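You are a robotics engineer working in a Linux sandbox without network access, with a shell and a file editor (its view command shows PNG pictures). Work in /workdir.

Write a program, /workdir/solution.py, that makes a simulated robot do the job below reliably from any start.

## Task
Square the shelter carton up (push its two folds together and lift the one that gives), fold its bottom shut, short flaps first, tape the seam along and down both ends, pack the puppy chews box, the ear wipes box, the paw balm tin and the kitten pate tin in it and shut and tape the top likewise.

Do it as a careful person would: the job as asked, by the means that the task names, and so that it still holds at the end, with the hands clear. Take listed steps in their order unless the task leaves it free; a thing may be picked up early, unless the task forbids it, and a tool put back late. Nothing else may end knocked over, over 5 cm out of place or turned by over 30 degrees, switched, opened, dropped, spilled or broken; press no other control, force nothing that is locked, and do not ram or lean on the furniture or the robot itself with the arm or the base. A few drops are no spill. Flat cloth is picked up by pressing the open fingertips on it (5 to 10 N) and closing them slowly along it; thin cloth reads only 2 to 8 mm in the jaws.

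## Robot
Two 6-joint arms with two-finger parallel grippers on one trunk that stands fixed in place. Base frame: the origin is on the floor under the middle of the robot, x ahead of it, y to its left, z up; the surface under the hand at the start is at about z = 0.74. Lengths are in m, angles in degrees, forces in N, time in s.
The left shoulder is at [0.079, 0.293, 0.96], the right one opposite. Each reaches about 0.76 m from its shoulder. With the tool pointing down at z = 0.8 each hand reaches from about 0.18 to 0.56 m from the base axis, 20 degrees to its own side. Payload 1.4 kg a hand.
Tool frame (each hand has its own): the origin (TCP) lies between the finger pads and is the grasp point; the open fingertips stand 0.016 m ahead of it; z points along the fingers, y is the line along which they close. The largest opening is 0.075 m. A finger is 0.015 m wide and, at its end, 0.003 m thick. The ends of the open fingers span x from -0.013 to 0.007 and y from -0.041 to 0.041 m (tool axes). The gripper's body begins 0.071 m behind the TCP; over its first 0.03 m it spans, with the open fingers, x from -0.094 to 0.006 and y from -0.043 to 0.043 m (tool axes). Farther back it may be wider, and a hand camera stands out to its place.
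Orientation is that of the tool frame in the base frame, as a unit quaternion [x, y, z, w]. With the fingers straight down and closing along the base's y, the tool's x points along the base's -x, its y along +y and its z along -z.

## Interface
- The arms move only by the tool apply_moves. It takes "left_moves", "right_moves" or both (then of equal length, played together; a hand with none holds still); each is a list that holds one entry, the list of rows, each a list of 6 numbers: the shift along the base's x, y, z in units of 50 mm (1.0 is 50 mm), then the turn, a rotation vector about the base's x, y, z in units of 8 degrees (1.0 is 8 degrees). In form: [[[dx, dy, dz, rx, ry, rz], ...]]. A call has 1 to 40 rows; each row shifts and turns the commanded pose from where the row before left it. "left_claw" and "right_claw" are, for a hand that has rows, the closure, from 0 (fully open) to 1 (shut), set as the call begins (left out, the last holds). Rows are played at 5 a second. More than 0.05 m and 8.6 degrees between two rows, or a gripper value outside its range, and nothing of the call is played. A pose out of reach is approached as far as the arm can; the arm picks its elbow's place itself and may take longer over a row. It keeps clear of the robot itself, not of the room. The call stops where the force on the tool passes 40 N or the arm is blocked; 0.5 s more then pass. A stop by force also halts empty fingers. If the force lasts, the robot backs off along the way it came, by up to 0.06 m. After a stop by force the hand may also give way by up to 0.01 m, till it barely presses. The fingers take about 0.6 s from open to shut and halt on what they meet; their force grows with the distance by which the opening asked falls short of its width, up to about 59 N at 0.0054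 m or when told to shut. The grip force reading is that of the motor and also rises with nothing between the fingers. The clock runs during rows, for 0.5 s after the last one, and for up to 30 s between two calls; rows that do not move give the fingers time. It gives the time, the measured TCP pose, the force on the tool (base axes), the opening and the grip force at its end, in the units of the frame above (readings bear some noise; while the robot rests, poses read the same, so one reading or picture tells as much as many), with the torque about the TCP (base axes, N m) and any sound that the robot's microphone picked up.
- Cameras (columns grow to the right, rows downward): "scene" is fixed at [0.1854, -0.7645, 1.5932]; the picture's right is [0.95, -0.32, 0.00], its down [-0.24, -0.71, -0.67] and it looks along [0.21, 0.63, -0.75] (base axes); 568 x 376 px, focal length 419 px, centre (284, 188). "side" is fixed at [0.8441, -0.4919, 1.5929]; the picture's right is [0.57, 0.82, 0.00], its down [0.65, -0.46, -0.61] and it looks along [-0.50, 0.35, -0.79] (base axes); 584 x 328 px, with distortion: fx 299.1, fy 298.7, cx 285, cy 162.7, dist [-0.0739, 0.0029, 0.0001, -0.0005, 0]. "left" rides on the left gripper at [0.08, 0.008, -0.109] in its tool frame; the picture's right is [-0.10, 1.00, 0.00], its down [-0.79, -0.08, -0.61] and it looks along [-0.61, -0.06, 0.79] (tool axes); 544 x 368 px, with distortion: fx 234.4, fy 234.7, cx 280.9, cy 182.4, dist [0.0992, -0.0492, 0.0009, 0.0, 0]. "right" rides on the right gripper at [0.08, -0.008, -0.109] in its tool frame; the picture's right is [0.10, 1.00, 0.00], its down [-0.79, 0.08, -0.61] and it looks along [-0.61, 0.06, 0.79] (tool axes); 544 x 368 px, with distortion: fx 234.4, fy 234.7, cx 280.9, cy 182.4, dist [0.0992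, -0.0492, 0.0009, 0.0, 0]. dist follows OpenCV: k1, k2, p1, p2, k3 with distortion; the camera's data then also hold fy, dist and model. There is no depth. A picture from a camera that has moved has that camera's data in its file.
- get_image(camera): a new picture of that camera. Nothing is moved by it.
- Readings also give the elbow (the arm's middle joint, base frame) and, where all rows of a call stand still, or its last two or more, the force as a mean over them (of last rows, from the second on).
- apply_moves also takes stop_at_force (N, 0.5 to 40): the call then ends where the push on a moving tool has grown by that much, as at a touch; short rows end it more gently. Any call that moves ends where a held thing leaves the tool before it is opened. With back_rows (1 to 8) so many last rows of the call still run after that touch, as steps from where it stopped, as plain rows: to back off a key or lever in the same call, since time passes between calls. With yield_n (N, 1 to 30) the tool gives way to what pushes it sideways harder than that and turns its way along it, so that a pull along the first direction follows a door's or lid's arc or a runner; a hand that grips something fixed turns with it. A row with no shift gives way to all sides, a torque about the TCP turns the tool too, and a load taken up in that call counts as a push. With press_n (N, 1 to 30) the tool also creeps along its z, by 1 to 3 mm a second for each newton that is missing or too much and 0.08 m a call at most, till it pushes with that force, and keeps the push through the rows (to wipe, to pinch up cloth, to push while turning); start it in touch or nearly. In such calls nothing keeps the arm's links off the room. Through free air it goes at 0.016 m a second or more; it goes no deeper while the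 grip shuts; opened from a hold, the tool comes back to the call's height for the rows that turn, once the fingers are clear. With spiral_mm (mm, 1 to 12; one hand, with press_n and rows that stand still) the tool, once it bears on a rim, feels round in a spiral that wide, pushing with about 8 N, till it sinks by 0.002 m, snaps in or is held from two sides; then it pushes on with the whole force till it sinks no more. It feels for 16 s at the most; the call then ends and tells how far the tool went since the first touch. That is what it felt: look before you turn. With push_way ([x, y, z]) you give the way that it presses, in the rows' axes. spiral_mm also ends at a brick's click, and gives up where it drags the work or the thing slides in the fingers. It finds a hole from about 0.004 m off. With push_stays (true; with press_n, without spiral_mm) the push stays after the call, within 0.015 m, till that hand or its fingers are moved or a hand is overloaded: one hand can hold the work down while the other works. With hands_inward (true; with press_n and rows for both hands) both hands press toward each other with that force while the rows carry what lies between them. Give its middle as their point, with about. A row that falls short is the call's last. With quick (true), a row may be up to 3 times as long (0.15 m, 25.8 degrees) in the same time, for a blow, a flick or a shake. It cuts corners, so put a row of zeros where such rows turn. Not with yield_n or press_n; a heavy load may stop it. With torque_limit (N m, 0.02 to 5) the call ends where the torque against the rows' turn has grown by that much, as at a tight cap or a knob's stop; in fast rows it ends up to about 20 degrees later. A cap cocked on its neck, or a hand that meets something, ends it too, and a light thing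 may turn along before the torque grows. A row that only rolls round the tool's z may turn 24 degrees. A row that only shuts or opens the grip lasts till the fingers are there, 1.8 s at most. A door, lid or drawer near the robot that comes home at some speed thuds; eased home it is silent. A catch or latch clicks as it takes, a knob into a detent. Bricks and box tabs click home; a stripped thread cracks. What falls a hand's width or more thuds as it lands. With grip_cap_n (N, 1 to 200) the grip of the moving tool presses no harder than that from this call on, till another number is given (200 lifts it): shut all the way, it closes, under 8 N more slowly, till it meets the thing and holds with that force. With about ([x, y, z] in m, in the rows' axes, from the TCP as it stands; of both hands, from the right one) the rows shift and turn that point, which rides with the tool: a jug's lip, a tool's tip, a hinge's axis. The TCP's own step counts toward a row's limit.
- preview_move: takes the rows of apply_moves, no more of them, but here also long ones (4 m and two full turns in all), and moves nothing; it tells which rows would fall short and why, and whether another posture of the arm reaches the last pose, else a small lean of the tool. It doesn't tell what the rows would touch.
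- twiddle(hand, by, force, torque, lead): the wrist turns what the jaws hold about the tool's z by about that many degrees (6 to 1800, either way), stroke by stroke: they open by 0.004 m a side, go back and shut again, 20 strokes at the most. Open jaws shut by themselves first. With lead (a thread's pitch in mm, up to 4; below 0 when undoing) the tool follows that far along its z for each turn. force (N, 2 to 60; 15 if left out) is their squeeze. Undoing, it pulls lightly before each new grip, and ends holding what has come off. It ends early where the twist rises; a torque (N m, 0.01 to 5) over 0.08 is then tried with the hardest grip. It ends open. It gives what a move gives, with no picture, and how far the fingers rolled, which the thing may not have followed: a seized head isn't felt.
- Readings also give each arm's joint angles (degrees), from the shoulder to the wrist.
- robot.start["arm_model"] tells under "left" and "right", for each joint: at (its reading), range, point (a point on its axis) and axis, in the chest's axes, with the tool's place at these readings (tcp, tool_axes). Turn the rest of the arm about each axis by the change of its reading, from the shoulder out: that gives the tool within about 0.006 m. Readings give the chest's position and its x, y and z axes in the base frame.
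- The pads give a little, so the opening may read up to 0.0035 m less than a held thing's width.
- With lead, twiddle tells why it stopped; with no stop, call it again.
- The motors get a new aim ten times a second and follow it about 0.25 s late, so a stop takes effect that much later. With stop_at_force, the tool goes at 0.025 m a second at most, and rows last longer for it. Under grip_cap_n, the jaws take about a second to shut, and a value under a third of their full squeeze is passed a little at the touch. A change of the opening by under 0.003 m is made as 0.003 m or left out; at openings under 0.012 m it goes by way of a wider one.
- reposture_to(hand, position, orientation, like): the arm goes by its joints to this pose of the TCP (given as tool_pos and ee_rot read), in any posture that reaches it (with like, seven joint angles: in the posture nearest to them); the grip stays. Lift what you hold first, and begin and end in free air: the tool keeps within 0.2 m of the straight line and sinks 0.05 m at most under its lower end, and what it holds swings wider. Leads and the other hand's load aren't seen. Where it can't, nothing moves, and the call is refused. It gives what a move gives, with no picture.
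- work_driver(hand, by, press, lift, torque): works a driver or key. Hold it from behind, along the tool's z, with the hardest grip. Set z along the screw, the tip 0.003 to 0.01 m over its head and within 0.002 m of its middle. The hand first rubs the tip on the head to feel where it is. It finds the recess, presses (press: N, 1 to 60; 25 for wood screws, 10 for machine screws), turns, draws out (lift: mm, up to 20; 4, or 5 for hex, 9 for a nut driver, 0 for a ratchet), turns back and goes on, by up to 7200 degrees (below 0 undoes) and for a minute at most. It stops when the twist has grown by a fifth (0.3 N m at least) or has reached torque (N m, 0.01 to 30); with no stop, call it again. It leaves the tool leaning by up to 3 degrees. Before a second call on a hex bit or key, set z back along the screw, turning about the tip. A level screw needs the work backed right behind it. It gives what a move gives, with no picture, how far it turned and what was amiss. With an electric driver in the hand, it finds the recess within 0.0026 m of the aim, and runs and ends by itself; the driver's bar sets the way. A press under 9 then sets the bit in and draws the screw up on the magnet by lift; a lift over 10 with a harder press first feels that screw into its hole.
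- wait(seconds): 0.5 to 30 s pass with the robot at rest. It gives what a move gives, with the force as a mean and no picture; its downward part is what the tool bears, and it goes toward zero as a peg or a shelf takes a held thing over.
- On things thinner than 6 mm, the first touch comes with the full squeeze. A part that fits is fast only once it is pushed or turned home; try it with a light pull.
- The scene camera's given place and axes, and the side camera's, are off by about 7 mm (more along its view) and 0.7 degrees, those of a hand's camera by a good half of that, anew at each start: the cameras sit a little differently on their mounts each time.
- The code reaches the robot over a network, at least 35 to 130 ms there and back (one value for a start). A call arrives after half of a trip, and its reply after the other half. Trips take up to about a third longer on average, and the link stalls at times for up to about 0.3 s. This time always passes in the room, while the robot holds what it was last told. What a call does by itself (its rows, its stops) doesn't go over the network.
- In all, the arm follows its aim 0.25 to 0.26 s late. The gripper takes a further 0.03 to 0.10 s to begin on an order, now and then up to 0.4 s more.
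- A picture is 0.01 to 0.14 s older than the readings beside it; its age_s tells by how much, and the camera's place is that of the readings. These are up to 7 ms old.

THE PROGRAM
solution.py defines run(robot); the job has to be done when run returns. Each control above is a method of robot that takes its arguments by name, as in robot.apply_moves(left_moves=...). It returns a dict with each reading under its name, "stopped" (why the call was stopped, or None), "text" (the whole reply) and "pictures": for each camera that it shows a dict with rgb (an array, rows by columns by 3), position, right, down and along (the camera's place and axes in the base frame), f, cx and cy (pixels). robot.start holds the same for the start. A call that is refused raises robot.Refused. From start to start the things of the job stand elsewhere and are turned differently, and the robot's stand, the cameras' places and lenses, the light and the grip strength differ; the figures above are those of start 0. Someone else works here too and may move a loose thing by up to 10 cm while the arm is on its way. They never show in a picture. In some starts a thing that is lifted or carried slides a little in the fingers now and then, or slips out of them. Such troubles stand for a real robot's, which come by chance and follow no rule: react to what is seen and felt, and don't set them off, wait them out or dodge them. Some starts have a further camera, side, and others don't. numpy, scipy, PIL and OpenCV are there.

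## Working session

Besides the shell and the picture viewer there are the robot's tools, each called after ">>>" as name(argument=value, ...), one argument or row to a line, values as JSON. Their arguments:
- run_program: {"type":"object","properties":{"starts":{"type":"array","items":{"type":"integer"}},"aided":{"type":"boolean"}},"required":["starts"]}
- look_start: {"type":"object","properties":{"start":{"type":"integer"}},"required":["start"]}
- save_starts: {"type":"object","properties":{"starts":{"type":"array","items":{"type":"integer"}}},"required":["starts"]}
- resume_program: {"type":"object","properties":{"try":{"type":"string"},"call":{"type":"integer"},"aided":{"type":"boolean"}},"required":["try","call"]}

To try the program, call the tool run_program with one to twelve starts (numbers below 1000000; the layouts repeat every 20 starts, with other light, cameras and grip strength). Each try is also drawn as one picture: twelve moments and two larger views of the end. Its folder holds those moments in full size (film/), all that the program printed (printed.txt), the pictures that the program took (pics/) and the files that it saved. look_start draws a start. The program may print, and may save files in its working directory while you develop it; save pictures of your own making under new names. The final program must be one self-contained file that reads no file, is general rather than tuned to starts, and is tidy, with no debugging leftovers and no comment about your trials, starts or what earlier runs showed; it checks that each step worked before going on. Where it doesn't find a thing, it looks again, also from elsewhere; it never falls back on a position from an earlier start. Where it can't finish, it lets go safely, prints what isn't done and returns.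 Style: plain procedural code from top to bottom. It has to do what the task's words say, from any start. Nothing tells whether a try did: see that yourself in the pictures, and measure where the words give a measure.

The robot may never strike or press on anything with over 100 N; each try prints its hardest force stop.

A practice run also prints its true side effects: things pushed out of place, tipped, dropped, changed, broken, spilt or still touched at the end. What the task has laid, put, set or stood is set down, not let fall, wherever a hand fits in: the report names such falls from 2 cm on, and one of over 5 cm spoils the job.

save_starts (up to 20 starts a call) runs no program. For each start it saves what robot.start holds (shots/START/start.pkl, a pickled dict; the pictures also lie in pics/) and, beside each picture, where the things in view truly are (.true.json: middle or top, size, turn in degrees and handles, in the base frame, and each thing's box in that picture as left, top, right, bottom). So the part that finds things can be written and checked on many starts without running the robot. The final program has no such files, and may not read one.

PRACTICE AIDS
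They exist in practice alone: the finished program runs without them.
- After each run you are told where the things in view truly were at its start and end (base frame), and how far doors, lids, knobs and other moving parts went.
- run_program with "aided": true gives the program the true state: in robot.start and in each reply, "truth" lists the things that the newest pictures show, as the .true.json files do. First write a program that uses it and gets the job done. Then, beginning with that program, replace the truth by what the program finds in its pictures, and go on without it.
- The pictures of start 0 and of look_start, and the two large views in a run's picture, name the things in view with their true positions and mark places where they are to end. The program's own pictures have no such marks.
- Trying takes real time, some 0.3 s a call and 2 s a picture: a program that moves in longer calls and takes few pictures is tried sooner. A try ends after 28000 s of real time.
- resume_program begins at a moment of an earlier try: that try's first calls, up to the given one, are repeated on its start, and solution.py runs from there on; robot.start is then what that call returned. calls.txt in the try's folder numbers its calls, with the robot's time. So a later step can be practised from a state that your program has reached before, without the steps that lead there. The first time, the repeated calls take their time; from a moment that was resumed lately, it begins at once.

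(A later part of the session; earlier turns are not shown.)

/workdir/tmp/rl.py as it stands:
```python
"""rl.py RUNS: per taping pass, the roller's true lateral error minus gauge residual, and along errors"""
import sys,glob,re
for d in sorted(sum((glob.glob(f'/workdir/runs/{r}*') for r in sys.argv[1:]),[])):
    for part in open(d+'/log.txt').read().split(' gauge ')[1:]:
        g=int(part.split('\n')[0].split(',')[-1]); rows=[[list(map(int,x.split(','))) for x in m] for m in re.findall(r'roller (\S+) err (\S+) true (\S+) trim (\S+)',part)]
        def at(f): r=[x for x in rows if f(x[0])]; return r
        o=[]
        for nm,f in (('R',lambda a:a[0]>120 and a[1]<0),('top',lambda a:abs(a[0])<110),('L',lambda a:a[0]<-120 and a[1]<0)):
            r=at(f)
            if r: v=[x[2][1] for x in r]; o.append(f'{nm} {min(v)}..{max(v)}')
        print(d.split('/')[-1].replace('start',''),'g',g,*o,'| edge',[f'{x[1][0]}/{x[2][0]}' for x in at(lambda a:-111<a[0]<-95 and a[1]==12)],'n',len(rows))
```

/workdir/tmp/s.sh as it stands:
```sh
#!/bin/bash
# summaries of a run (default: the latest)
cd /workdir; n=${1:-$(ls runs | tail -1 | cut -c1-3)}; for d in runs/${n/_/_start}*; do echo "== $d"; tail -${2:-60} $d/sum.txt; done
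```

>>> run_program(
  starts=[27,57,29,32,48,46,47,30],
  aided=true,
)

```text
start 27: the program ran to its end; ended at 1098 s after 499 calls; force stops 0; side effects: none; picture: runs/079_start27/film.png
truly, at the start (base frame, m): puppy chews box middle [0.479, 0.075, 0.757], turned -114.0 degrees; shelter carton inside top [0.472, -0.133, 0.818], turned -97.0 degrees; ear wipes box middle [0.486, 0.164, 0.753], turned -105.0 degrees; paw balm tin middle [0.602, 0.156, 0.755], turned -83.0 degrees; kitten pate tin middle [0.584, 0.04, 0.757], turned 65.0 degrees; shelter carton front bottom flap middle [0.428, -0.128, 0.742], turned to 0.0 degrees (shut 90.0, open 0.0); shelter carton left bottom flap middle [0.436, -0.094, 0.748], turned to 0.0 degrees (shut 90.0, open 0.0); shelter carton back bottom flap middle [0.411, -0.277, 0.751], turned to 0.0 degrees (shut 90.0, open 0.0); treat tube middle [0.49, 0.347, 0.781], turned -90.0 degrees; shelter carton right bottom flap middle [0.411, -0.312, 0.744], turned to -0.0 degrees (shut 90.0, open 0.0); shelter carton left wall middle [0.52, -0.103, 0.748], turned to 2.0 degrees (shut 90.0, open 0.0); shelter carton back wall middle [0.499, -0.287, 0.751], turned to 178.0 degrees (shut 90.0, open 0.0); shelter carton right wall middle [0.495, -0.322, 0.744], turned to 2.0 degrees (shut 90.0, open 0.0); treat tube middle [0.6, 0.337, 0.781], turned -87.0 degrees; shelter carton left top flap middle [0.605, -0.113, 0.748], turned to 0.0 degrees (shut 90.0, open 0.0); shelter carton front top flap middle [0.605, -0.148, 0.742], turned to 0.0 degrees (shut 90.0, open 0.0)
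truly, at the end (base frame, m): shelter carton middle [0.543, -0.141, 0.792], turned -50.0 degrees; puppy chews box middle [0.494, -0.137, 0.764], turned 35.0 degrees; shelter carton inside top [0.485, -0.19, 0.748], turned -50.0 degrees; ear wipes box middle [0.552, -0.192, 0.76], turned -144.0 degrees; paw balm tin middle [0.445, -0.184, 0.762], turned -48.0 degrees; kitten pate tin middle [0.488, -0.22, 0.763], turned -39.0 degrees; red tape gun middle [0.549, -0.491, 0.769], turned 2.0 degrees; shelter carton left top flap middle [0.438, -0.134, 0.839], turned to 90.7 degrees (shut 90.0, open 0.0); shelter carton left wall middle [0.413, -0.106, 0.792], turned to 89.1 degrees (shut 90.0, open 0.0); shelter carton back top flap middle [0.457, -0.217, 0.843], turned to 90.4 degrees (shut 90.0, open 0.0); shelter carton front top flap middle [0.514, -0.165, 0.843], turned to 90.4 degrees (shut 90.0, open 0.0); shelter carton left bottom flap middle [0.438, -0.134, 0.745], turned to 89.7 degrees (shut 90.0, open 0.0); shelter carton back wall middle [0.427, -0.241, 0.792], turned to 90.9 degrees (shut 90.0, open 0.0); shelter carton right wall middle [0.557, -0.277, 0.792], turned to 89.1 degrees (shut 90.0, open 0.0); shelter carton right top flap middle [0.532, -0.248, 0.838], turned to 91.1 degrees (shut 90.0, open 0.0); shelter carton back bottom flap middle [0.457, -0.217, 0.742], turned to 90.0 degrees (shut 90.0, open 0.0)
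truly, parts that move: shelter carton front bottom flap turns from 90 (shut) to 0 (open) degrees: 0 at the start, -1.5 to 90.4 on the way, 90 at the end; shelter carton left bottom flap turns from 90 (shut) to 0 (open) degrees: 0 at the start, 0 to 155.1 on the way, 89.7 at the end; shelter carton back bottom flap turns from 90 (shut) to 0 (open) degrees: 0 at the start, -1.5 to 90.3 on the way, 90 at the end; shelter carton right bottom flap turns from 90 (shut) to 0 (open) degrees: -0 at the start, -0 to 155.6 on the way, 89.7 at the end; shelter carton left wall turns from 90 (shut) to 0 (open) degrees: 2 at the start, 2 to 135 on the way, 89.1 at the end; shelter carton back wall turns from 90 (shut) to 0 (open) degrees: 178 at the start, 45 to 178 on the way, 90.9 at the end; shelter carton right wall turns from 90 (shut) to 0 (open) degrees: 2 at the start, 2 to 135 on the way, 89.1 at the end; shelter carton left top flap turns from 90 (shut) to 0 (open) degrees: 0 at the start, -1.5 to 138.6 on the way, 90.7 at the end

start 57: the program ran to its end; ended at 1121 s after 518 calls; force stops 0; side effects: none; picture: runs/079_start57/film.png
truly, at the start (base frame, m): shelter carton middle [0.472, -0.051, 0.742], turned -85.0 degrees; puppy chews box middle [0.444, 0.123, 0.757], turned -167.0 degrees; shelter carton inside top [0.428, -0.055, 0.818], turned -85.0 degrees; ear wipes box middle [0.48, 0.302, 0.753], turned -33.0 degrees; paw balm tin middle [0.608, 0.119, 0.755], turned -97.0 degrees; kitten pate tin middle [0.347, 0.239, 0.757], turned -154.0 degrees; shelter carton left bottom flap middle [0.384, -0.023, 0.748], turned to 0.0 degrees (shut 90.0, open 0.0); shelter carton front bottom flap middle [0.384, -0.059, 0.742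], turned to 0.0 degrees (shut 90.0, open 0.0); shelter carton back bottom flap middle [0.396, -0.208, 0.751], turned to 0.0 degrees (shut 90.0, open 0.0); shelter carton left wall middle [0.469, -0.016, 0.748], turned to 2.0 degrees (shut 90.0, open 0.0); treat tube middle [0.337, 0.409, 0.781], turned -82.0 degrees; shelter carton back wall middle [0.485, -0.2, 0.751], turned to 178.0 degrees (shut 90.0, open 0.0); shelter carton right wall middle [0.488, -0.236, 0.744], turned to 2.0 degrees (shut 90.0, open 0.0); treat tube middle [0.447, 0.414, 0.781], turned -79.0 degrees; shelter carton left top flap middle [0.554, -0.009, 0.748], turned to 0.0 degrees (shut 90.0, open 0.0); shelter carton front top flap middle [0.561, -0.043, 0.742], turned to 0.0 degrees (shut 90.0, open 0.0)
truly, at the end (base frame, m): shelter carton middle [0.476, -0.141, 0.792], turned -54.0 degrees; puppy chews box middle [0.424, -0.127, 0.764], turned 30.0 degrees; shelter carton inside top [0.414, -0.186, 0.748], turned -54.0 degrees; ear wipes box middle [0.47, -0.185, 0.778], turned -137.0 degrees; paw balm tin middle [0.375, -0.179, 0.761], turned 170.0 degrees; kitten pate tin middle [0.414, -0.226, 0.764], turned -17.0 degrees; red tape gun middle [0.534, -0.454, 0.769], turned 11.0 degrees; shelter carton left top flap middle [0.371, -0.126, 0.839], turned to 90.0 degrees (shut 90.0, open 0.0); shelter carton left wall middle [0.348, -0.096, 0.792], turned to 89.6 degrees (shut 90.0, open 0.0); shelter carton right wall middle [0.48, -0.277, 0.792], turned to 89.6 degrees (shut 90.0, open 0.0); shelter carton back top flap middle [0.383, -0.209, 0.843], turned to 90.3 degrees (shut 90.0, open 0.0); shelter carton front top flap middle [0.445, -0.163, 0.843], turned to 90.3 degrees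 (shut 90.0, open 0.0); shelter carton right top flap middle [0.457, -0.246, 0.839], turned to 90.0 degrees (shut 90.0, open 0.0); shelter carton left bottom flap middle [0.371, -0.126, 0.745], turned to 89.7 degrees (shut 90.0, open 0.0); shelter carton back wall middle [0.352, -0.231, 0.792], turned to 90.4 degrees (shut 90.0, open 0.0); shelter carton back bottom flap middle [0.383, -0.209, 0.742], turned to 90.0 degrees (shut 90.0, open 0.0)
truly, parts that move: shelter carton left bottom flap turns from 90 (shut) to 0 (open) degrees: 0 at the start, 0 to 155.7 on the way, 89.7 at the end; shelter carton front bottom flap turns from 90 (shut) to 0 (open) degrees: 0 at the start, -0.5 to 90.3 on the way, 90 at the end; shelter carton back bottom flap turns from 90 (shut) to 0 (open) degrees: 0 at the start, -1.2 to 90.3 on the way, 90 at the end; shelter carton left wall turns from 90 (shut) to 0 (open) degrees: 2 at the start, 2 to 135 on the way, 89.6 at the end; shelter carton back wall turns from 90 (shut) to 0 (open) degrees: 178 at the start, 45 to 178 on the way, 90.4 at the end; shelter carton right wall turns from 90 (shut) to 0 (open) degrees: 2 at the start, 2 to 135 on the way, 89.6 at the end; shelter carton left top flap turns from 90 (shut) to 0 (open) degrees: 0 at the start, 0 to 138.6 on the way, 90 at the end; shelter carton front top flap turns from 90 (shut) to 0 (open) degrees: 0 at the start, -0.9 to 90.3 on the way, 90.3 at the end

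start 29: the program ran to its end; ended at 1070 s after 496 calls; force stops 0; side effects: none; picture: runs/079_start29/film.png
truly, at the start (base frame, m): shelter carton middle [0.503, -0.065, 0.742], turned -108.0 degrees; puppy chews box middle [0.471, 0.225, 0.757], turned 22.0 degrees; shelter carton inside top [0.461, -0.051, 0.818], turned -108.0 degrees; ear wipes box middle [0.618, 0.245, 0.753], turned 81.0 degrees; paw balm tin middle [0.383, 0.169, 0.755], turned -66.0 degrees; kitten pate tin middle [0.621, 0.147, 0.757], turned -138.0 degrees; shelter carton back bottom flap middle [0.372, -0.18, 0.751], turned to 0.0 degrees (shut 90.0, open 0.0); treat tube middle [0.381, 0.375, 0.781], turned -83.0 degrees; shelter carton right bottom flap middle [0.365, -0.214, 0.744], turned to -0.0 degrees (shut 90.0, open 0.0); treat tube middle [0.491, 0.378, 0.781], turned -80.0 degrees; shelter carton front bottom flap middle [0.419, -0.037, 0.742], turned to 0.0 degrees (shut 90.0, open 0.0); shelter carton back wall middle [0.456, -0.207, 0.751], turned to 178.0 degrees (shut 90.0, open 0.0); shelter carton left bottom flap middle [0.433, -0.005, 0.748], turned to 0.0 degrees (shut 90.0, open 0.0); shelter carton right wall middle [0.445, -0.241, 0.744], turned to 2.0 degrees (shut 90.0, open 0.0); shelter carton left wall middle [0.514, -0.032, 0.748], turned to 2.0 degrees (shut 90.0, open 0.0); treat tube middle [0.603, 0.366, 0.781], turned -94.0 degrees
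truly, at the end (base frame, m): shelter carton middle [0.503, -0.135, 0.792], turned -52.0 degrees; puppy chews box middle [0.447, -0.12, 0.764], turned -145.0 degrees; shelter carton inside top [0.443, -0.183, 0.748], turned -52.0 degrees; ear wipes box middle [0.498, -0.182, 0.76], turned 39.0 degrees; paw balm tin middle [0.388, -0.162, 0.762], turned -154.0 degrees; kitten pate tin middle [0.45, -0.22, 0.764], turned 119.0 degrees; red tape gun middle [0.533, -0.468, 0.769], turned 8.0 degrees; shelter carton left top flap middle [0.398, -0.126, 0.838], turned to 91.4 degrees (shut 90.0, open 0.0); shelter carton left wall middle [0.374, -0.096, 0.792], turned to 89.3 degrees (shut 90.0, open 0.0); shelter carton back top flap middle [0.414, -0.208, 0.843], turned to 90.4 degrees (shut 90.0, open 0.0); shelter carton front top flap middle [0.473, -0.159, 0.843], turned to 90.4 degrees (shut 90.0, open 0.0); shelter carton right wall middle [0.513, -0.271, 0.792], turned to 89.3 degrees (shut 90.0, open 0.0); shelter carton left bottom flap middle [0.398, -0.126, 0.745], turned to 89.7 degrees (shut 90.0, open 0.0); shelter carton back wall middle [0.384, -0.232, 0.792], turned to 90.7 degrees (shut 90.0, open 0.0); shelter carton right top flap middle [0.489, -0.242, 0.838], turned to 91.7 degrees (shut 90.0, open 0.0); shelter carton back bottom flap middle [0.414, -0.208, 0.742], turned to 90.0 degrees (shut 90.0, open 0.0)
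truly, parts that move: shelter carton back bottom flap turns from 90 (shut) to 0 (open) degrees: 0 at the start, 0 to 90.3 on the way, 90 at the end; shelter carton right bottom flap turns from 90 (shut) to 0 (open) degrees: -0 at the start, -0 to 155 on the way, 89.8 at the end; shelter carton front bottom flap turns from 90 (shut) to 0 (open) degrees: 0 at the start, 0 to 90.4 on the way, 90 at the end; shelter carton back wall turns from 90 (shut) to 0 (open) degrees: 178 at the start, 45 to 178 on the way, 90.7 at the end; shelter carton left bottom flap turns from 90 (shut) to 0 (open) degrees: 0 at the start, 0 to 155.7 on the way, 89.7 at the end; shelter carton right wall turns from 90 (shut) to 0 (open) degrees: 2 at the start, 2 to 135 on the way, 89.3 at the end; shelter carton left wall turns from 90 (shut) to 0 (open) degrees: 2 at the start, 2 to 135 on the way, 89.3 at the end; shelter carton left top flap turns from 90 (shut) to 0 (open) degrees: 0 at the start, -4.4 to 138.7 on the way, 91.4 at the end

start 32: the program ran to its end; ended at 1038 s after 487 calls; force stops 0; side effects: none; picture: runs/079_start32/film.png
truly, at the start (base frame, m): shelter carton middle [0.483, -0.15, 0.742], turned -98.0 degrees; puppy chews box middle [0.399, 0.021, 0.757], turned -103.0 degrees; shelter carton inside top [0.439, -0.143, 0.818], turned -98.0 degrees; ear wipes box middle [0.539, 0.104, 0.753], turned 135.0 degrees; paw balm tin middle [0.563, 0.212, 0.755], turned 3.0 degrees; kitten pate tin middle [0.629, 0.002, 0.757], turned 51.0 degrees; shelter carton front bottom flap middle [0.395, -0.137, 0.742], turned to 0.0 degrees (shut 90.0, open 0.0); shelter carton left bottom flap middle [0.404, -0.103, 0.748], turned to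 0.0 degrees (shut 90.0, open 0.0); shelter carton back bottom flap middle [0.374, -0.285, 0.751], turned to 0.0 degrees (shut 90.0, open 0.0); shelter carton left wall middle [0.488, -0.115, 0.748], turned to 2.0 degrees (shut 90.0, open 0.0); shelter carton back wall middle [0.462, -0.298, 0.751], turned to 178.0 degrees (shut 90.0, open 0.0); treat tube middle [0.462, 0.337, 0.781], turned -91.0 degrees; shelter carton left top flap middle [0.572, -0.127, 0.748], turned to 0.0 degrees (shut 90.0, open 0.0); shelter carton front top flap middle [0.571, -0.162, 0.742], turned to 0.0 degrees (shut 90.0, open 0.0); shelter carton back top flap middle [0.55, -0.311, 0.751], turned to 0.0 degrees (shut 90.0, open 0.0); keeper cap middle [0.494, 0.476, 0.749], turned -101.0 degrees
truly, at the end (base frame, m): shelter carton middle [0.503, -0.137, 0.792], turned -51.0 degrees; puppy chews box middle [0.448, -0.124, 0.764], turned 34.0 degrees; shelter carton inside top [0.444, -0.186, 0.748], turned -51.0 degrees; ear wipes box middle [0.503, -0.188, 0.76], turned -138.0 degrees; paw balm tin middle [0.4, -0.173, 0.762], turned -165.0 degrees; kitten pate tin middle [0.45, -0.219, 0.763], turned -49.0 degrees; red tape gun middle [0.515, -0.523, 0.769], turned 2.0 degrees; shelter carton left top flap middle [0.398, -0.129, 0.839], turned to 90.0 degrees (shut 90.0, open 0.0); shelter carton left wall middle [0.373, -0.1, 0.792], turned to 89.3 degrees (shut 90.0, open 0.0); shelter carton back top flap middle [0.415, -0.211, 0.843], turned to 90.3 degrees (shut 90.0, open 0.0); shelter carton front top flap middle [0.474, -0.161, 0.843], turned to 90.3 degrees (shut 90.0, open 0.0); shelter carton left bottom flap middle [0.398, -0.129, 0.745], turned to 89.7 degrees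 (shut 90.0, open 0.0); shelter carton back wall middle [0.385, -0.236, 0.792], turned to 90.7 degrees (shut 90.0, open 0.0); shelter carton right top flap middle [0.491, -0.243, 0.839], turned to 90.0 degrees (shut 90.0, open 0.0); shelter carton right wall middle [0.515, -0.273, 0.792], turned to 89.3 degrees (shut 90.0, open 0.0); shelter carton back bottom flap middle [0.415, -0.211, 0.742], turned to 90.0 degrees (shut 90.0, open 0.0)
truly, parts that move: shelter carton front bottom flap turns from 90 (shut) to 0 (open) degrees: 0 at the start, -0.9 to 90.3 on the way, 90 at the end; shelter carton left bottom flap turns from 90 (shut) to 0 (open) degrees: 0 at the start, 0 to 155.8 on the way, 89.7 at the end; shelter carton back bottom flap turns from 90 (shut) to 0 (open) degrees: 0 at the start, -1.3 to 90.3 on the way, 90 at the end; shelter carton left wall turns from 90 (shut) to 0 (open) degrees: 2 at the start, 2 to 135 on the way, 89.3 at the end; shelter carton back wall turns from 90 (shut) to 0 (open) degrees: 178 at the start, 45 to 178 on the way, 90.7 at the end; shelter carton left top flap turns from 90 (shut) to 0 (open) degrees: 0 at the start, -1.7 to 138.5 on the way, 90 at the end; shelter carton front top flap turns from 90 (shut) to 0 (open) degrees: 0 at the start, -0.3 to 90.3 on the way, 90.3 at the end; shelter carton back top flap turns from 90 (shut) to 0 (open) degrees: 0 at the start, -0.1 to 90.3 on the way, 90.3 at the end

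start 48: the program ran to its end; ended at 1108 s after 515 calls; force stops 0; side effects: none; picture: runs/079_start48/film.png
truly, at the start (base frame, m): shelter carton middle [0.333, -0.142, 0.742], turned -89.0 degrees; puppy chews box middle [0.199, 0.058, 0.757], turned 163.0 degrees; shelter carton inside top [0.288, -0.143, 0.818], turned -89.0 degrees; ear wipes box middle [0.359, 0.176, 0.753], turned 116.0 degrees; paw balm tin middle [0.311, 0.051, 0.755], turned -9.0 degrees; kitten pate tin middle [0.407, 0.045, 0.757], turned -16.0 degrees; shelter carton back wall middle [0.336, -0.292, 0.751], turned to 178.0 degrees (shut 90.0, open 0.0); shelter carton left wall middle [0.332, -0.107, 0.748], turned to 2.0 degrees (shut 90.0, open 0.0); shelter carton back top flap middle [0.425, -0.29, 0.751], turned to 0.0 degrees (shut 90.0, open 0.0); shelter carton back bottom flap middle [0.247, -0.294, 0.751], turned to 0.0 degrees (shut 90.0, open 0.0); shelter carton front top flap middle [0.422, -0.141, 0.742], turned to 0.0 degrees (shut 90.0, open 0.0); shelter carton front bottom flap middle [0.244, -0.144, 0.742], turned to 0.0 degrees (shut 90.0, open 0.0); shelter carton right wall middle [0.336, -0.327, 0.744], turned to 2.0 degrees (shut 90.0, open 0.0); shelter carton left top flap middle [0.417, -0.106, 0.748], turned to 0.0 degrees (shut 90.0, open 0.0); shelter carton left bottom flap middle [0.247, -0.109, 0.748], turned to 0.0 degrees (shut 90.0, open 0.0); shelter carton right bottom flap middle [0.251, -0.329, 0.744], turned to -0.0 degrees (shut 90.0, open 0.0)
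truly, at the end (base frame, m): shelter carton middle [0.43, -0.173, 0.792], turned -61.0 degrees; puppy chews box middle [0.376, -0.144, 0.764], turned 24.0 degrees; shelter carton inside top [0.363, -0.211, 0.748], turned -61.0 degrees; ear wipes box middle [0.417, -0.219, 0.76], turned 31.0 degrees; paw balm tin middle [0.322, -0.191, 0.762], turned 52.0 degrees; kitten pate tin middle [0.365, -0.246, 0.764], turned 157.0 degrees; red tape gun middle [0.346, -0.499, 0.769], turned 21.0 degrees; shelter carton left top flap middle [0.328, -0.147, 0.839], turned to 90.0 degrees (shut 90.0, open 0.0); shelter carton left wall middle [0.309, -0.114, 0.792], turned to 89.4 degrees (shut 90.0, open 0.0); shelter carton back top flap middle [0.33, -0.231, 0.843], turned to 90.3 degrees (shut 90.0, open 0.0); shelter carton front top flap middle [0.397, -0.192, 0.843], turned to 90.3 degrees (shut 90.0, open 0.0); shelter carton left bottom flap middle [0.328, -0.147, 0.745], turned to 89.7 degrees (shut 90.0, open 0.0); shelter carton back wall middle [0.297, -0.25, 0.792], turned to 90.6 degrees (shut 90.0, open 0.0); shelter carton right wall middle [0.419, -0.309, 0.792], turned to 89.4 degrees (shut 90.0, open 0.0); shelter carton right top flap middle [0.4, -0.275, 0.839], turned to 90.1 degrees (shut 90.0, open 0.0); shelter carton back bottom flap middle [0.33, -0.231, 0.742], turned to 90.0 degrees (shut 90.0, open 0.0)
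truly, parts that move: shelter carton back wall turns from 90 (shut) to 0 (open) degrees: 178 at the start, 45 to 178 on the way, 90.6 at the end; shelter carton left wall turns from 90 (shut) to 0 (open) degrees: 2 at the start, 2 to 135 on the way, 89.4 at the end; shelter carton back top flap turns from 90 (shut) to 0 (open) degrees: 0 at the start, 0 to 90.3 on the way, 90.3 at the end; shelter carton back bottom flap turns from 90 (shut) to 0 (open) degrees: 0 at the start, -0.5 to 90.3 on the way, 90 at the end; shelter carton front top flap turns from 90 (shut) to 0 (open) degrees: 0 at the start, -0.8 to 90.4 on the way, 90.3 at the end; shelter carton front bottom flap turns from 90 (shut) to 0 (open) degrees: 0 at the start, -0.3 to 90.4 on the way, 90 at the end; shelter carton right wall turns from 90 (shut) to 0 (open) degrees: 2 at the start, 2 to 135 on the way, 89.4 at the end; shelter carton left top flap turns from 90 (shut) to 0 (open) degrees: 0 at the start, -2.2 to 138.6 on the way, 90 at the end

start 46: the program ran to its end; ended at 1238 s after 576 calls; force stops 0; side effects: ear wipes box was let fall 2 cm into its place; picture: runs/079_start46/film.png
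truly, at the start (base frame, m): shelter carton middle [0.301, -0.112, 0.742], turned -93.0 degrees; puppy chews box middle [0.237, 0.05, 0.757], turned 89.0 degrees; shelter carton inside top [0.257, -0.11, 0.818], turned -93.0 degrees; ear wipes box middle [0.4, 0.222, 0.753], turned -54.0 degrees; paw balm tin middle [0.203, 0.237, 0.755], turned -23.0 degrees; kitten pate tin middle [0.334, 0.127, 0.757], turned 6.0 degrees; shelter carton left wall middle [0.303, -0.077, 0.748], turned to 2.0 degrees (shut 90.0, open 0.0); shelter carton left top flap middle [0.388, -0.081, 0.748], turned to 0.0 degrees (shut 90.0, open 0.0); shelter carton front top flap middle [0.39, -0.116, 0.742], turned to 0.0 degrees (shut 90.0, open 0.0); shelter carton left bottom flap middle [0.218, -0.073, 0.748], turned to 0.0 degrees (shut 90.0, open 0.0); shelter carton front bottom flap middle [0.213, -0.108, 0.742], turned to 0.0 degrees (shut 90.0, open 0.0); shelter carton back wall middle [0.294, -0.262, 0.751], turned to 178.0 degrees (shut 90.0, open 0.0); shelter carton back top flap middle [0.383, -0.266, 0.751], turned to 0.0 degrees (shut 90.0, open 0.0); shelter carton back bottom flap middle [0.205, -0.257, 0.751], turned to 0.0 degrees (shut 90.0, open 0.0); treat tube middle [0.355, 0.356, 0.781], turned -86.0 degrees; treat tube middle [0.246, 0.366, 0.781], turned -89.0 degrees
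truly, at the end (base frame, m): shelter carton middle [0.402, -0.167, 0.792], turned -61.0 degrees; ear wipes box middle [0.413, -0.244, 0.76], turned 25.0 degrees; paw balm tin middle [0.287, -0.191, 0.762], turned -3.0 degrees; kitten pate tin middle [0.328, -0.237, 0.763], turned -134.0 degrees; red tape gun middle [0.319, -0.439, 0.769], turned 6.0 degrees; shelter carton left top flap middle [0.3, -0.142, 0.839], turned to 90.0 degrees (shut 90.0, open 0.0); shelter carton left wall middle [0.28, -0.109, 0.792], turned to 89.2 degrees (shut 90.0, open 0.0); shelter carton right wall middle [0.39, -0.304, 0.792], turned to 89.2 degrees (shut 90.0, open 0.0); shelter carton back top flap middle [0.302, -0.226, 0.843], turned to 90.3 degrees (shut 90.0, open 0.0); shelter carton front top flap middle [0.369, -0.186, 0.843], turned to 90.3 degrees (shut 90.0, open 0.0); shelter carton right top flap middle [0.371, -0.271, 0.839], turned to 90.0 degrees (shut 90.0, open 0.0); shelter carton back wall middle [0.269, -0.245, 0.792], turned to 90.8 degrees (shut 90.0, open 0.0); shelter carton left bottom flap middle [0.3, -0.142, 0.745], turned to 89.7 degrees (shut 90.0, open 0.0); shelter carton back bottom flap middle [0.302, -0.226, 0.742], turned to 90.0 degrees (shut 90.0, open 0.0); leaflet middle [0.596, -0.421, 0.873], turned -92.0 degrees; wiring chart middle [0.614, -0.069, 0.873], turned 88.0 degrees
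truly, parts that move: shelter carton left wall turns from 90 (shut) to 0 (open) degrees: 2 at the start, 2 to 135 on the way, 89.2 at the end; shelter carton left top flap turns from 90 (shut) to 0 (open) degrees: 0 at the start, -1.4 to 138.6 on the way, 90 at the end; shelter carton front top flap turns from 90 (shut) to 0 (open) degrees: 0 at the start, -6.3 to 90.4 on the way, 90.3 at the end; shelter carton left bottom flap turns from 90 (shut) to 0 (open) degrees: 0 at the start, 0 to 154.8 on the way, 89.7 at the end; shelter carton front bottom flap turns from 90 (shut) to 0 (open) degrees: 0 at the start, 0 to 90.4 on the way, 90.1 at the end; shelter carton back wall turns from 90 (shut) to 0 (open) degrees: 178 at the start, 45 to 178 on the way, 90.8 at the end; shelter carton back top flap turns from 90 (shut) to 0 (open) degrees: 0 at the start, -0.3 to 90.4 on the way, 90.3 at the end; shelter carton back bottom flap turns from 90 (shut) to 0 (open) degrees: 0 at the start, 0 to 90.3 on the way, 90 at the end

start 47: the program ran to its end; ended at 1299 s after 596 calls; force stops 0; side effects: none; picture: runs/079_start47/film.png
truly, at the start (base frame, m): shelter carton middle [0.516, -0.138, 0.742], turned -97.0 degrees; puppy chews box middle [0.479, 0.075, 0.757], turned -114.0 degrees; shelter carton inside top [0.472, -0.133, 0.818], turned -97.0 degrees; ear wipes box middle [0.486, 0.164, 0.753], turned -105.0 degrees; paw balm tin middle [0.602, 0.156, 0.755], turned -83.0 degrees; kitten pate tin middle [0.584, 0.04, 0.757], turned 65.0 degrees; keeper cap middle [0.519, 0.486, 0.749], turned -100.0 degrees; treat tube middle [0.49, 0.347, 0.781], turned -90.0 degrees; shelter carton left bottom flap middle [0.436,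 -0.094, 0.748], turned to 0.0 degrees (shut 90.0, open 0.0); shelter carton front bottom flap middle [0.428, -0.128, 0.742], turned to 0.0 degrees (shut 90.0, open 0.0); shelter carton back bottom flap middle [0.411, -0.277, 0.751], turned to 0.0 degrees (shut 90.0, open 0.0); shelter carton left wall middle [0.52, -0.103, 0.748], turned to 2.0 degrees (shut 90.0, open 0.0); shelter carton right bottom flap middle [0.411, -0.312, 0.744], turned to -0.0 degrees (shut 90.0, open 0.0); shelter carton back wall middle [0.499, -0.287, 0.751], turned to 178.0 degrees (shut 90.0, open 0.0); treat tube middle [0.6, 0.337, 0.781], turned -87.0 degrees; shelter carton right wall middle [0.495, -0.322, 0.744], turned to 2.0 degrees (shut 90.0, open 0.0)
truly, at the end (base frame, m): shelter carton middle [0.542, -0.141, 0.792], turned -50.0 degrees; puppy chews box middle [0.485, -0.128, 0.764], turned -146.0 degrees; shelter carton inside top [0.483, -0.191, 0.748], turned -50.0 degrees; ear wipes box middle [0.543, -0.192, 0.76], turned -134.0 degrees; paw balm tin middle [0.442, -0.185, 0.762], turned -31.0 degrees; kitten pate tin middle [0.488, -0.224, 0.763], turned -90.0 degrees; red tape gun middle [0.544, -0.487, 0.769], turned 1.0 degrees; shelter carton left top flap middle [0.437, -0.136, 0.839], turned to 90.0 degrees (shut 90.0, open 0.0); shelter carton left wall middle [0.412, -0.107, 0.792], turned to 89.1 degrees (shut 90.0, open 0.0); shelter carton back top flap middle [0.455, -0.218, 0.843], turned to 90.3 degrees (shut 90.0, open 0.0); shelter carton front top flap middle [0.513, -0.166, 0.843], turned to 90.3 degrees (shut 90.0, open 0.0); shelter carton right wall middle [0.556, -0.277, 0.792], turned to 89.1 degrees (shut 90.0, open 0.0); shelter carton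 back wall middle [0.426, -0.243, 0.792], turned to 90.9 degrees (shut 90.0, open 0.0); shelter carton right top flap middle [0.531, -0.249, 0.839], turned to 90.0 degrees (shut 90.0, open 0.0); shelter carton back bottom flap middle [0.455, -0.218, 0.742], turned to 90.0 degrees (shut 90.0, open 0.0); leaflet middle [0.84, -0.44, 0.873], turned -93.0 degrees
truly, parts that move: shelter carton left bottom flap turns from 90 (shut) to 0 (open) degrees: 0 at the start, 0 to 155.7 on the way, 89.8 at the end; shelter carton front bottom flap turns from 90 (shut) to 0 (open) degrees: 0 at the start, -1.5 to 90.3 on the way, 90 at the end; shelter carton back bottom flap turns from 90 (shut) to 0 (open) degrees: 0 at the start, -1.5 to 90.3 on the way, 90 at the end; shelter carton left wall turns from 90 (shut) to 0 (open) degrees: 2 at the start, 2 to 135 on the way, 89.1 at the end; shelter carton right bottom flap turns from 90 (shut) to 0 (open) degrees: -0 at the start, -0 to 156.3 on the way, 89.7 at the end; shelter carton back wall turns from 90 (shut) to 0 (open) degrees: 178 at the start, 45 to 178 on the way, 90.9 at the end; shelter carton right wall turns from 90 (shut) to 0 (open) degrees: 2 at the start, 2 to 135 on the way, 89.1 at the end; shelter carton left top flap turns from 90 (shut) to 0 (open) degrees: 0 at the start, -2.2 to 138.6 on the way, 90 at the end

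start 30: the program ran to its end; ended at 1072 s after 509 calls; force stops 0; side effects: none; picture: runs/079_start30/film.png
truly, at the start (base frame, m): shelter carton middle [0.384, -0.157, 0.742], turned -81.0 degrees; puppy chews box middle [0.389, 0.061, 0.757], turned 21.0 degrees; shelter carton inside top [0.34, -0.164, 0.818], turned -81.0 degrees; ear wipes box middle [0.523, 0.121, 0.753], turned 15.0 degrees; paw balm tin middle [0.397, 0.189, 0.755], turned -70.0 degrees; kitten pate tin middle [0.554, -0.003, 0.757], turned -165.0 degrees; keeper cap middle [0.342, 0.463, 0.749], turned -97.0 degrees; shelter carton front bottom flap middle [0.297, -0.171, 0.742], turned to 0.0 degrees (shut 90.0, open 0.0); shelter carton back bottom flap middle [0.319, -0.319, 0.751], turned to 0.0 degrees (shut 90.0, open 0.0); shelter carton left bottom flap middle [0.295, -0.135, 0.748], turned to 0.0 degrees (shut 90.0, open 0.0); shelter carton back wall middle [0.407, -0.305, 0.751], turned to 178.0 degrees (shut 90.0, open 0.0); shelter carton left wall middle [0.379, -0.122, 0.748], turned to 2.0 degrees (shut 90.0, open 0.0); treat tube middle [0.32, 0.322, 0.781], turned -87.0 degrees; spinner base middle [0.479, 0.568, 0.756], turned -90.0 degrees; treat tube middle [0.43, 0.318, 0.781], turned -84.0 degrees; shelter carton front top flap middle [0.472, -0.144, 0.742], turned to 0.0 degrees (shut 90.0, open 0.0)
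truly, at the end (base frame, m): shelter carton middle [0.476, -0.139, 0.792], turned -52.0 degrees; puppy chews box middle [0.42, -0.122, 0.764], turned -148.0 degrees; ear wipes box middle [0.468, -0.187, 0.76], turned 40.0 degrees; paw balm tin middle [0.373, -0.178, 0.762], turned 178.0 degrees; kitten pate tin middle [0.415, -0.218, 0.763], turned -43.0 degrees; red tape gun middle [0.429, -0.504, 0.769], turned 14.0 degrees; shelter carton left top flap middle [0.37, -0.128, 0.839], turned to 90.0 degrees (shut 90.0, open 0.0); shelter carton left wall middle [0.347, -0.098, 0.792], turned to 89.5 degrees (shut 90.0, open 0.0); shelter carton back top flap middle [0.385, -0.21, 0.843], turned to 90.3 degrees (shut 90.0, open 0.0); shelter carton front top flap middle [0.445, -0.162, 0.843], turned to 90.3 degrees (shut 90.0, open 0.0); shelter carton back wall middle [0.355, -0.234, 0.792], turned to 90.5 degrees (shut 90.0, open 0.0); shelter carton right top flap middle [0.46, -0.245, 0.839], turned to 90.0 degrees (shut 90.0, open 0.0); shelter carton right wall middle [0.484, -0.275, 0.792], turned to 89.5 degrees (shut 90.0, open 0.0); shelter carton back bottom flap middle [0.385, -0.21, 0.742], turned to 90.0 degrees (shut 90.0, open 0.0); leaflet middle [0.707, -0.447, 0.873], turned -90.0 degrees; treat tube middle [0.32, 0.322, 0.781], turned -87.0 degrees
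truly, parts that move: shelter carton front bottom flap turns from 90 (shut) to 0 (open) degrees: 0 at the start, 0 to 90.4 on the way, 90.2 at the end; shelter carton back bottom flap turns from 90 (shut) to 0 (open) degrees: 0 at the start, 0 to 90.3 on the way, 90 at the end; shelter carton left bottom flap turns from 90 (shut) to 0 (open) degrees: 0 at the start, 0 to 154.8 on the way, 89.8 at the end; shelter carton back wall turns from 90 (shut) to 0 (open) degrees: 178 at the start, 45 to 178 on the way, 90.5 at the end; shelter carton left wall turns from 90 (shut) to 0 (open) degrees: 2 at the start, 2 to 135 on the way, 89.5 at the end; shelter carton front top flap turns from 90 (shut) to 0 (open) degrees: 0 at the start, -2.4 to 90.3 on the way, 90.3 at the end; shelter carton left top flap turns from 90 (shut) to 0 (open) degrees: 0 at the start, -0.1 to 138.7 on the way, 90 at the end; shelter carton back top flap turns from 90 (shut) to 0 (open) degrees: 0 at the start, -0.4 to 90.4 on the way, 90.3 at the end
```

```bash
cd /workdir; sh tmp/s.sh 079 | grep -v "calibrated\|gauge" | cut -c1-200; python3 tmp/rl.py 079 | cut -c1-70
```

```text
== runs/079_start27
[1@45][2@55][3@55][4@55][5@107]   134 look 0.50 err 3,-4,0 y-1 s1 f1,4,1,-1 TRUE C 481,-171,866 y3 p-90 r-0 s87 b0,0,0,0 t1,0,0,0
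[10@239]   *240 travel chews moved -39,-32,0
   262 look 0.55 err 2,-5,0 y-1 s0 f2,4,1,1 TRUE C 517,-171,818 y0 p-180 r0 s87 b90,90,90,90 t1,1,0,0
[11@262][12@284]   290 spot chews 0.37 err 0,3 a-0
   292 spot balm 0.91 err 11,2 a0
   295 spot chews 0.51 err 0,-1 a1
[13@304]   *326 pack wipes slid 1,1,-12
[14@328]   333 spot balm 0.83 err 9,0 a0
   *337 travel balm slid 7,10,3
[15@352]   357 spot pate 0.43 err 7,-1 a0
   *361 travel pate slid -14,-9,3
   368 pick pate right 480,-12,0 False
[20@489]END @499 t1098
== runs/079_start29
[10@220][11@243][12@265]   281 spot chews 0.45 err -1,0 a0
[13@289]   294 pick wipes left 81,-20,0 False
   *299 drag_good wipes moved -11,-49,0
   *319 pack carton moved -2,-11,0 y3
[14@322]   326 DISPLACED 0.81
[20@486]END @496 t1070
== runs/079_start30
[10@220][11@243][12@265]   271 spot chews 0.58 err -3,5 a1
   281 spot chews 0.52 err -3,1 a0
[13@289]   *310 pack carton moved -2,-10,0 y2
[14@313]   326 DISPLACED 0.87
[15@345]   !362 pick stopped: stopped in row 3 (right hand): the held thing left the tool; 
   362 SLIPPED kitten pate tin
[20@499]END @509 t1072
== runs/079_start32
[10@241][11@264][12@286]   292 spot chews 0.55 err 1,0 a0
[20@477]END @487 t1038
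== runs/079_start46
[1@45][2@55][3@55][4@65]   75 DISPLACED 0.76
[5@118]   121 DISPLACED 0.62
[10@251]   275 DISPLACED 0.57
[11@301]   304 DISPLACED 0.44
   330 look 0.59 err -1,-2,2 y0 s-0 f-1,2,5,1 TRUE C 344,-165,792 y-3 p90 r-0 s88 b90,90,90,90 t1,1,0,0
[12@330]   343 DISPLACED 0.63
   *358 pack carton moved -1,10,0 y-2
[13@361]   366 spot wipes 0.57 err -3,3 a0
   374 DISPLACED 0.65
   383 DISPLACED 0.61
[14@401]   406 spot balm 0.70 err -12,1 a0
   406 pick balm left 100,30,0 False
   *407 travel balm moved 36,-21,0
   409 DISPLACED 0.57
[15@428]   432 DISPLACED 0.48
[16@451]   456 DISPLACED 0.64
   461 look 0.60 err 1,0,2 y0 s0 f1,1,8,-2 TRUE C 341,-155,792 y-5 p90 r-0 s88 b90,90,90,90 t1,0,-1,-1
[20@566]END @576 t1238
== runs/079_start47
   39 spot gun 0.98 err 2,9 a1
   45 spot wipes 0.67 err -4,9 a0
   45 spot balm 0.82 err -4,9 a0
   45 spot pate 0.93 err 0,9 a0
[1@45][2@55][3@55]   58 spot chews 0.77 err 9,9 a-1
   58 pick chews left 66,0,0 False
   61 spot balm 0.91 err 4,11 a0
   61 spot chews 0.89 err 2,10 a-0
   64 spot pate 0.58 err 12,11 a0
   *77 travel chews slid -8,18,0
[4@80][5@132]   159 look 0.59 err 1,6,0 y-0 s1 f0,1,2,0 TRUE C 476,-178,866 y3 p-90 r0 s87 b0,0,0,0 t1,0,0,0
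[10@263][11@286][12@308]   313 spot chews 0.65 err -5,9 a0
   *317 travel chews slid -11,3,-1
   324 spot chews 0.44 err 1,8 a1
   *328 travel chews slid -21,1,63
   !328 travel stopped: stopped in row 5 (right hand): the held thing left the tool; 
   328 SLIPPED puppy chews box
   340 spot balm 0.91 err 3,15 a0
   340 spot pate 0.87 err 3,13 a0
   340 spot chews 0.89 err -1,11 a2
   349 spot chews 0.48 err 1,8 a0
   *353 travel chews slid -8,-10,-7
[13@358]   362 spot pate 0.85 err -6,11 a0
   364 spot wipes 0.80 err -1,10 a0
[14@384]   388 spot balm 0.77 err 7,10 a0
   390 spot balm 0.71 err 10,11 a0
   *394 travel balm slid 9,12,3
   401 spot balm 0.88 err 3,11 a0
[15@409]   412 spot pate 0.79 err 11,10 a0
   414 spot pate 0.67 err 9,9 a0
   *418 travel pate slid 15,-8,0
   *429 travel pate slid 148,-43,238
   !429 travel stopped: stopped in row 8 (right hand): the held thing left the tool;  heard: thud
   429 SLIPPED kitten pate tin
   441 spot pate 0.80 err 3,10 a0
   452 spot pate 0.84 err 12,8 a0
   452 pick pate right 140,-18,0 False
   456 spot pate 0.63 err -1,9 a0
   *463 shift_good pate slid 7,-9,-1
   *475 pack pate slid -5,10,-3
[20@586]END @596 t1299
== runs/079_start48
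[10@228][11@271][12@293]   *299 drag_good chews moved 43,41,0
[13@322]   *343 pack carton moved -2,-15,0 y3
[14@346]   350 DISPLACED 0.75
[15@370]   380 SLIPPED kitten pate tin
[20@505]END @515 t1108
== runs/079_start57
[1@45][2@55][3@55][4@55][5@96]   118 look 0.57 err 0,1,0 y0 s1 f0,3,2,7 TRUE C 406,-170,866 y1 p-90 r-0 s89 b0,0,0,0 t1,0,0,0
[10@220][11@263][12@285][13@310]   *331 pack carton moved -2,-10,0 y2
[14@334]   343 pick balm left 320,10,-8 False
   357 DISPLACED 0.65
[20@508]END @518 t1121
079_27 g 4 R -10..3 top -9..3 L -4..-2 | edge ['0/2'] n 23
079_27 g 6 R -11..-9 top -18..-8 L -10..-6 | edge ['4/6'] n 22
079_29 g -4 R -6..2 top -6..1 L -4..0 | edge ['9/10'] n 20
079_29 g -4 R -6..1 top -6..3 L 1..5 | edge ['2/8'] n 21
079_30 g -1 R -1..3 top -4..7 L 1..4 | edge ['1/3'] n 21
079_30 g 0 R 0..2 top -7..6 L 4..9 | edge ['-1/4'] n 21
079_32 g 2 R -4..-2 top -11..2 L -6..0 | edge ['3/5'] n 20
079_32 g 2 R -2..2 top -8..2 L -5..0 | edge ['3/4'] n 20
079_46 g 4 R -5..1 top -6..2 L -5..1 | edge ['2/4'] n 22
079_46 g 4 R -10..0 top -3..2 L -9..-2 | edge ['-5/-3'] n 22
079_47 g 11 R -10..-2 top -7..-2 L -5..-1 | edge ['6/8'] n 22
079_47 g 9 R -5..-4 top -11..-2 L -5..-4 | edge ['3/7'] n 21
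079_48 g 1 R -4..0 top -9..5 L -3..4 | edge ['6/9'] n 20
079_48 g 2 R -2..1 top -6..4 L 0..3 | edge ['3/6'] n 20
079_57 g 5 R -7..-3 top -7..0 L -3..2 | edge ['6/10'] n 20
079_57 g 2 R -5..2 top -7..6 L 0..2 | edge ['6/11'] n 22
```

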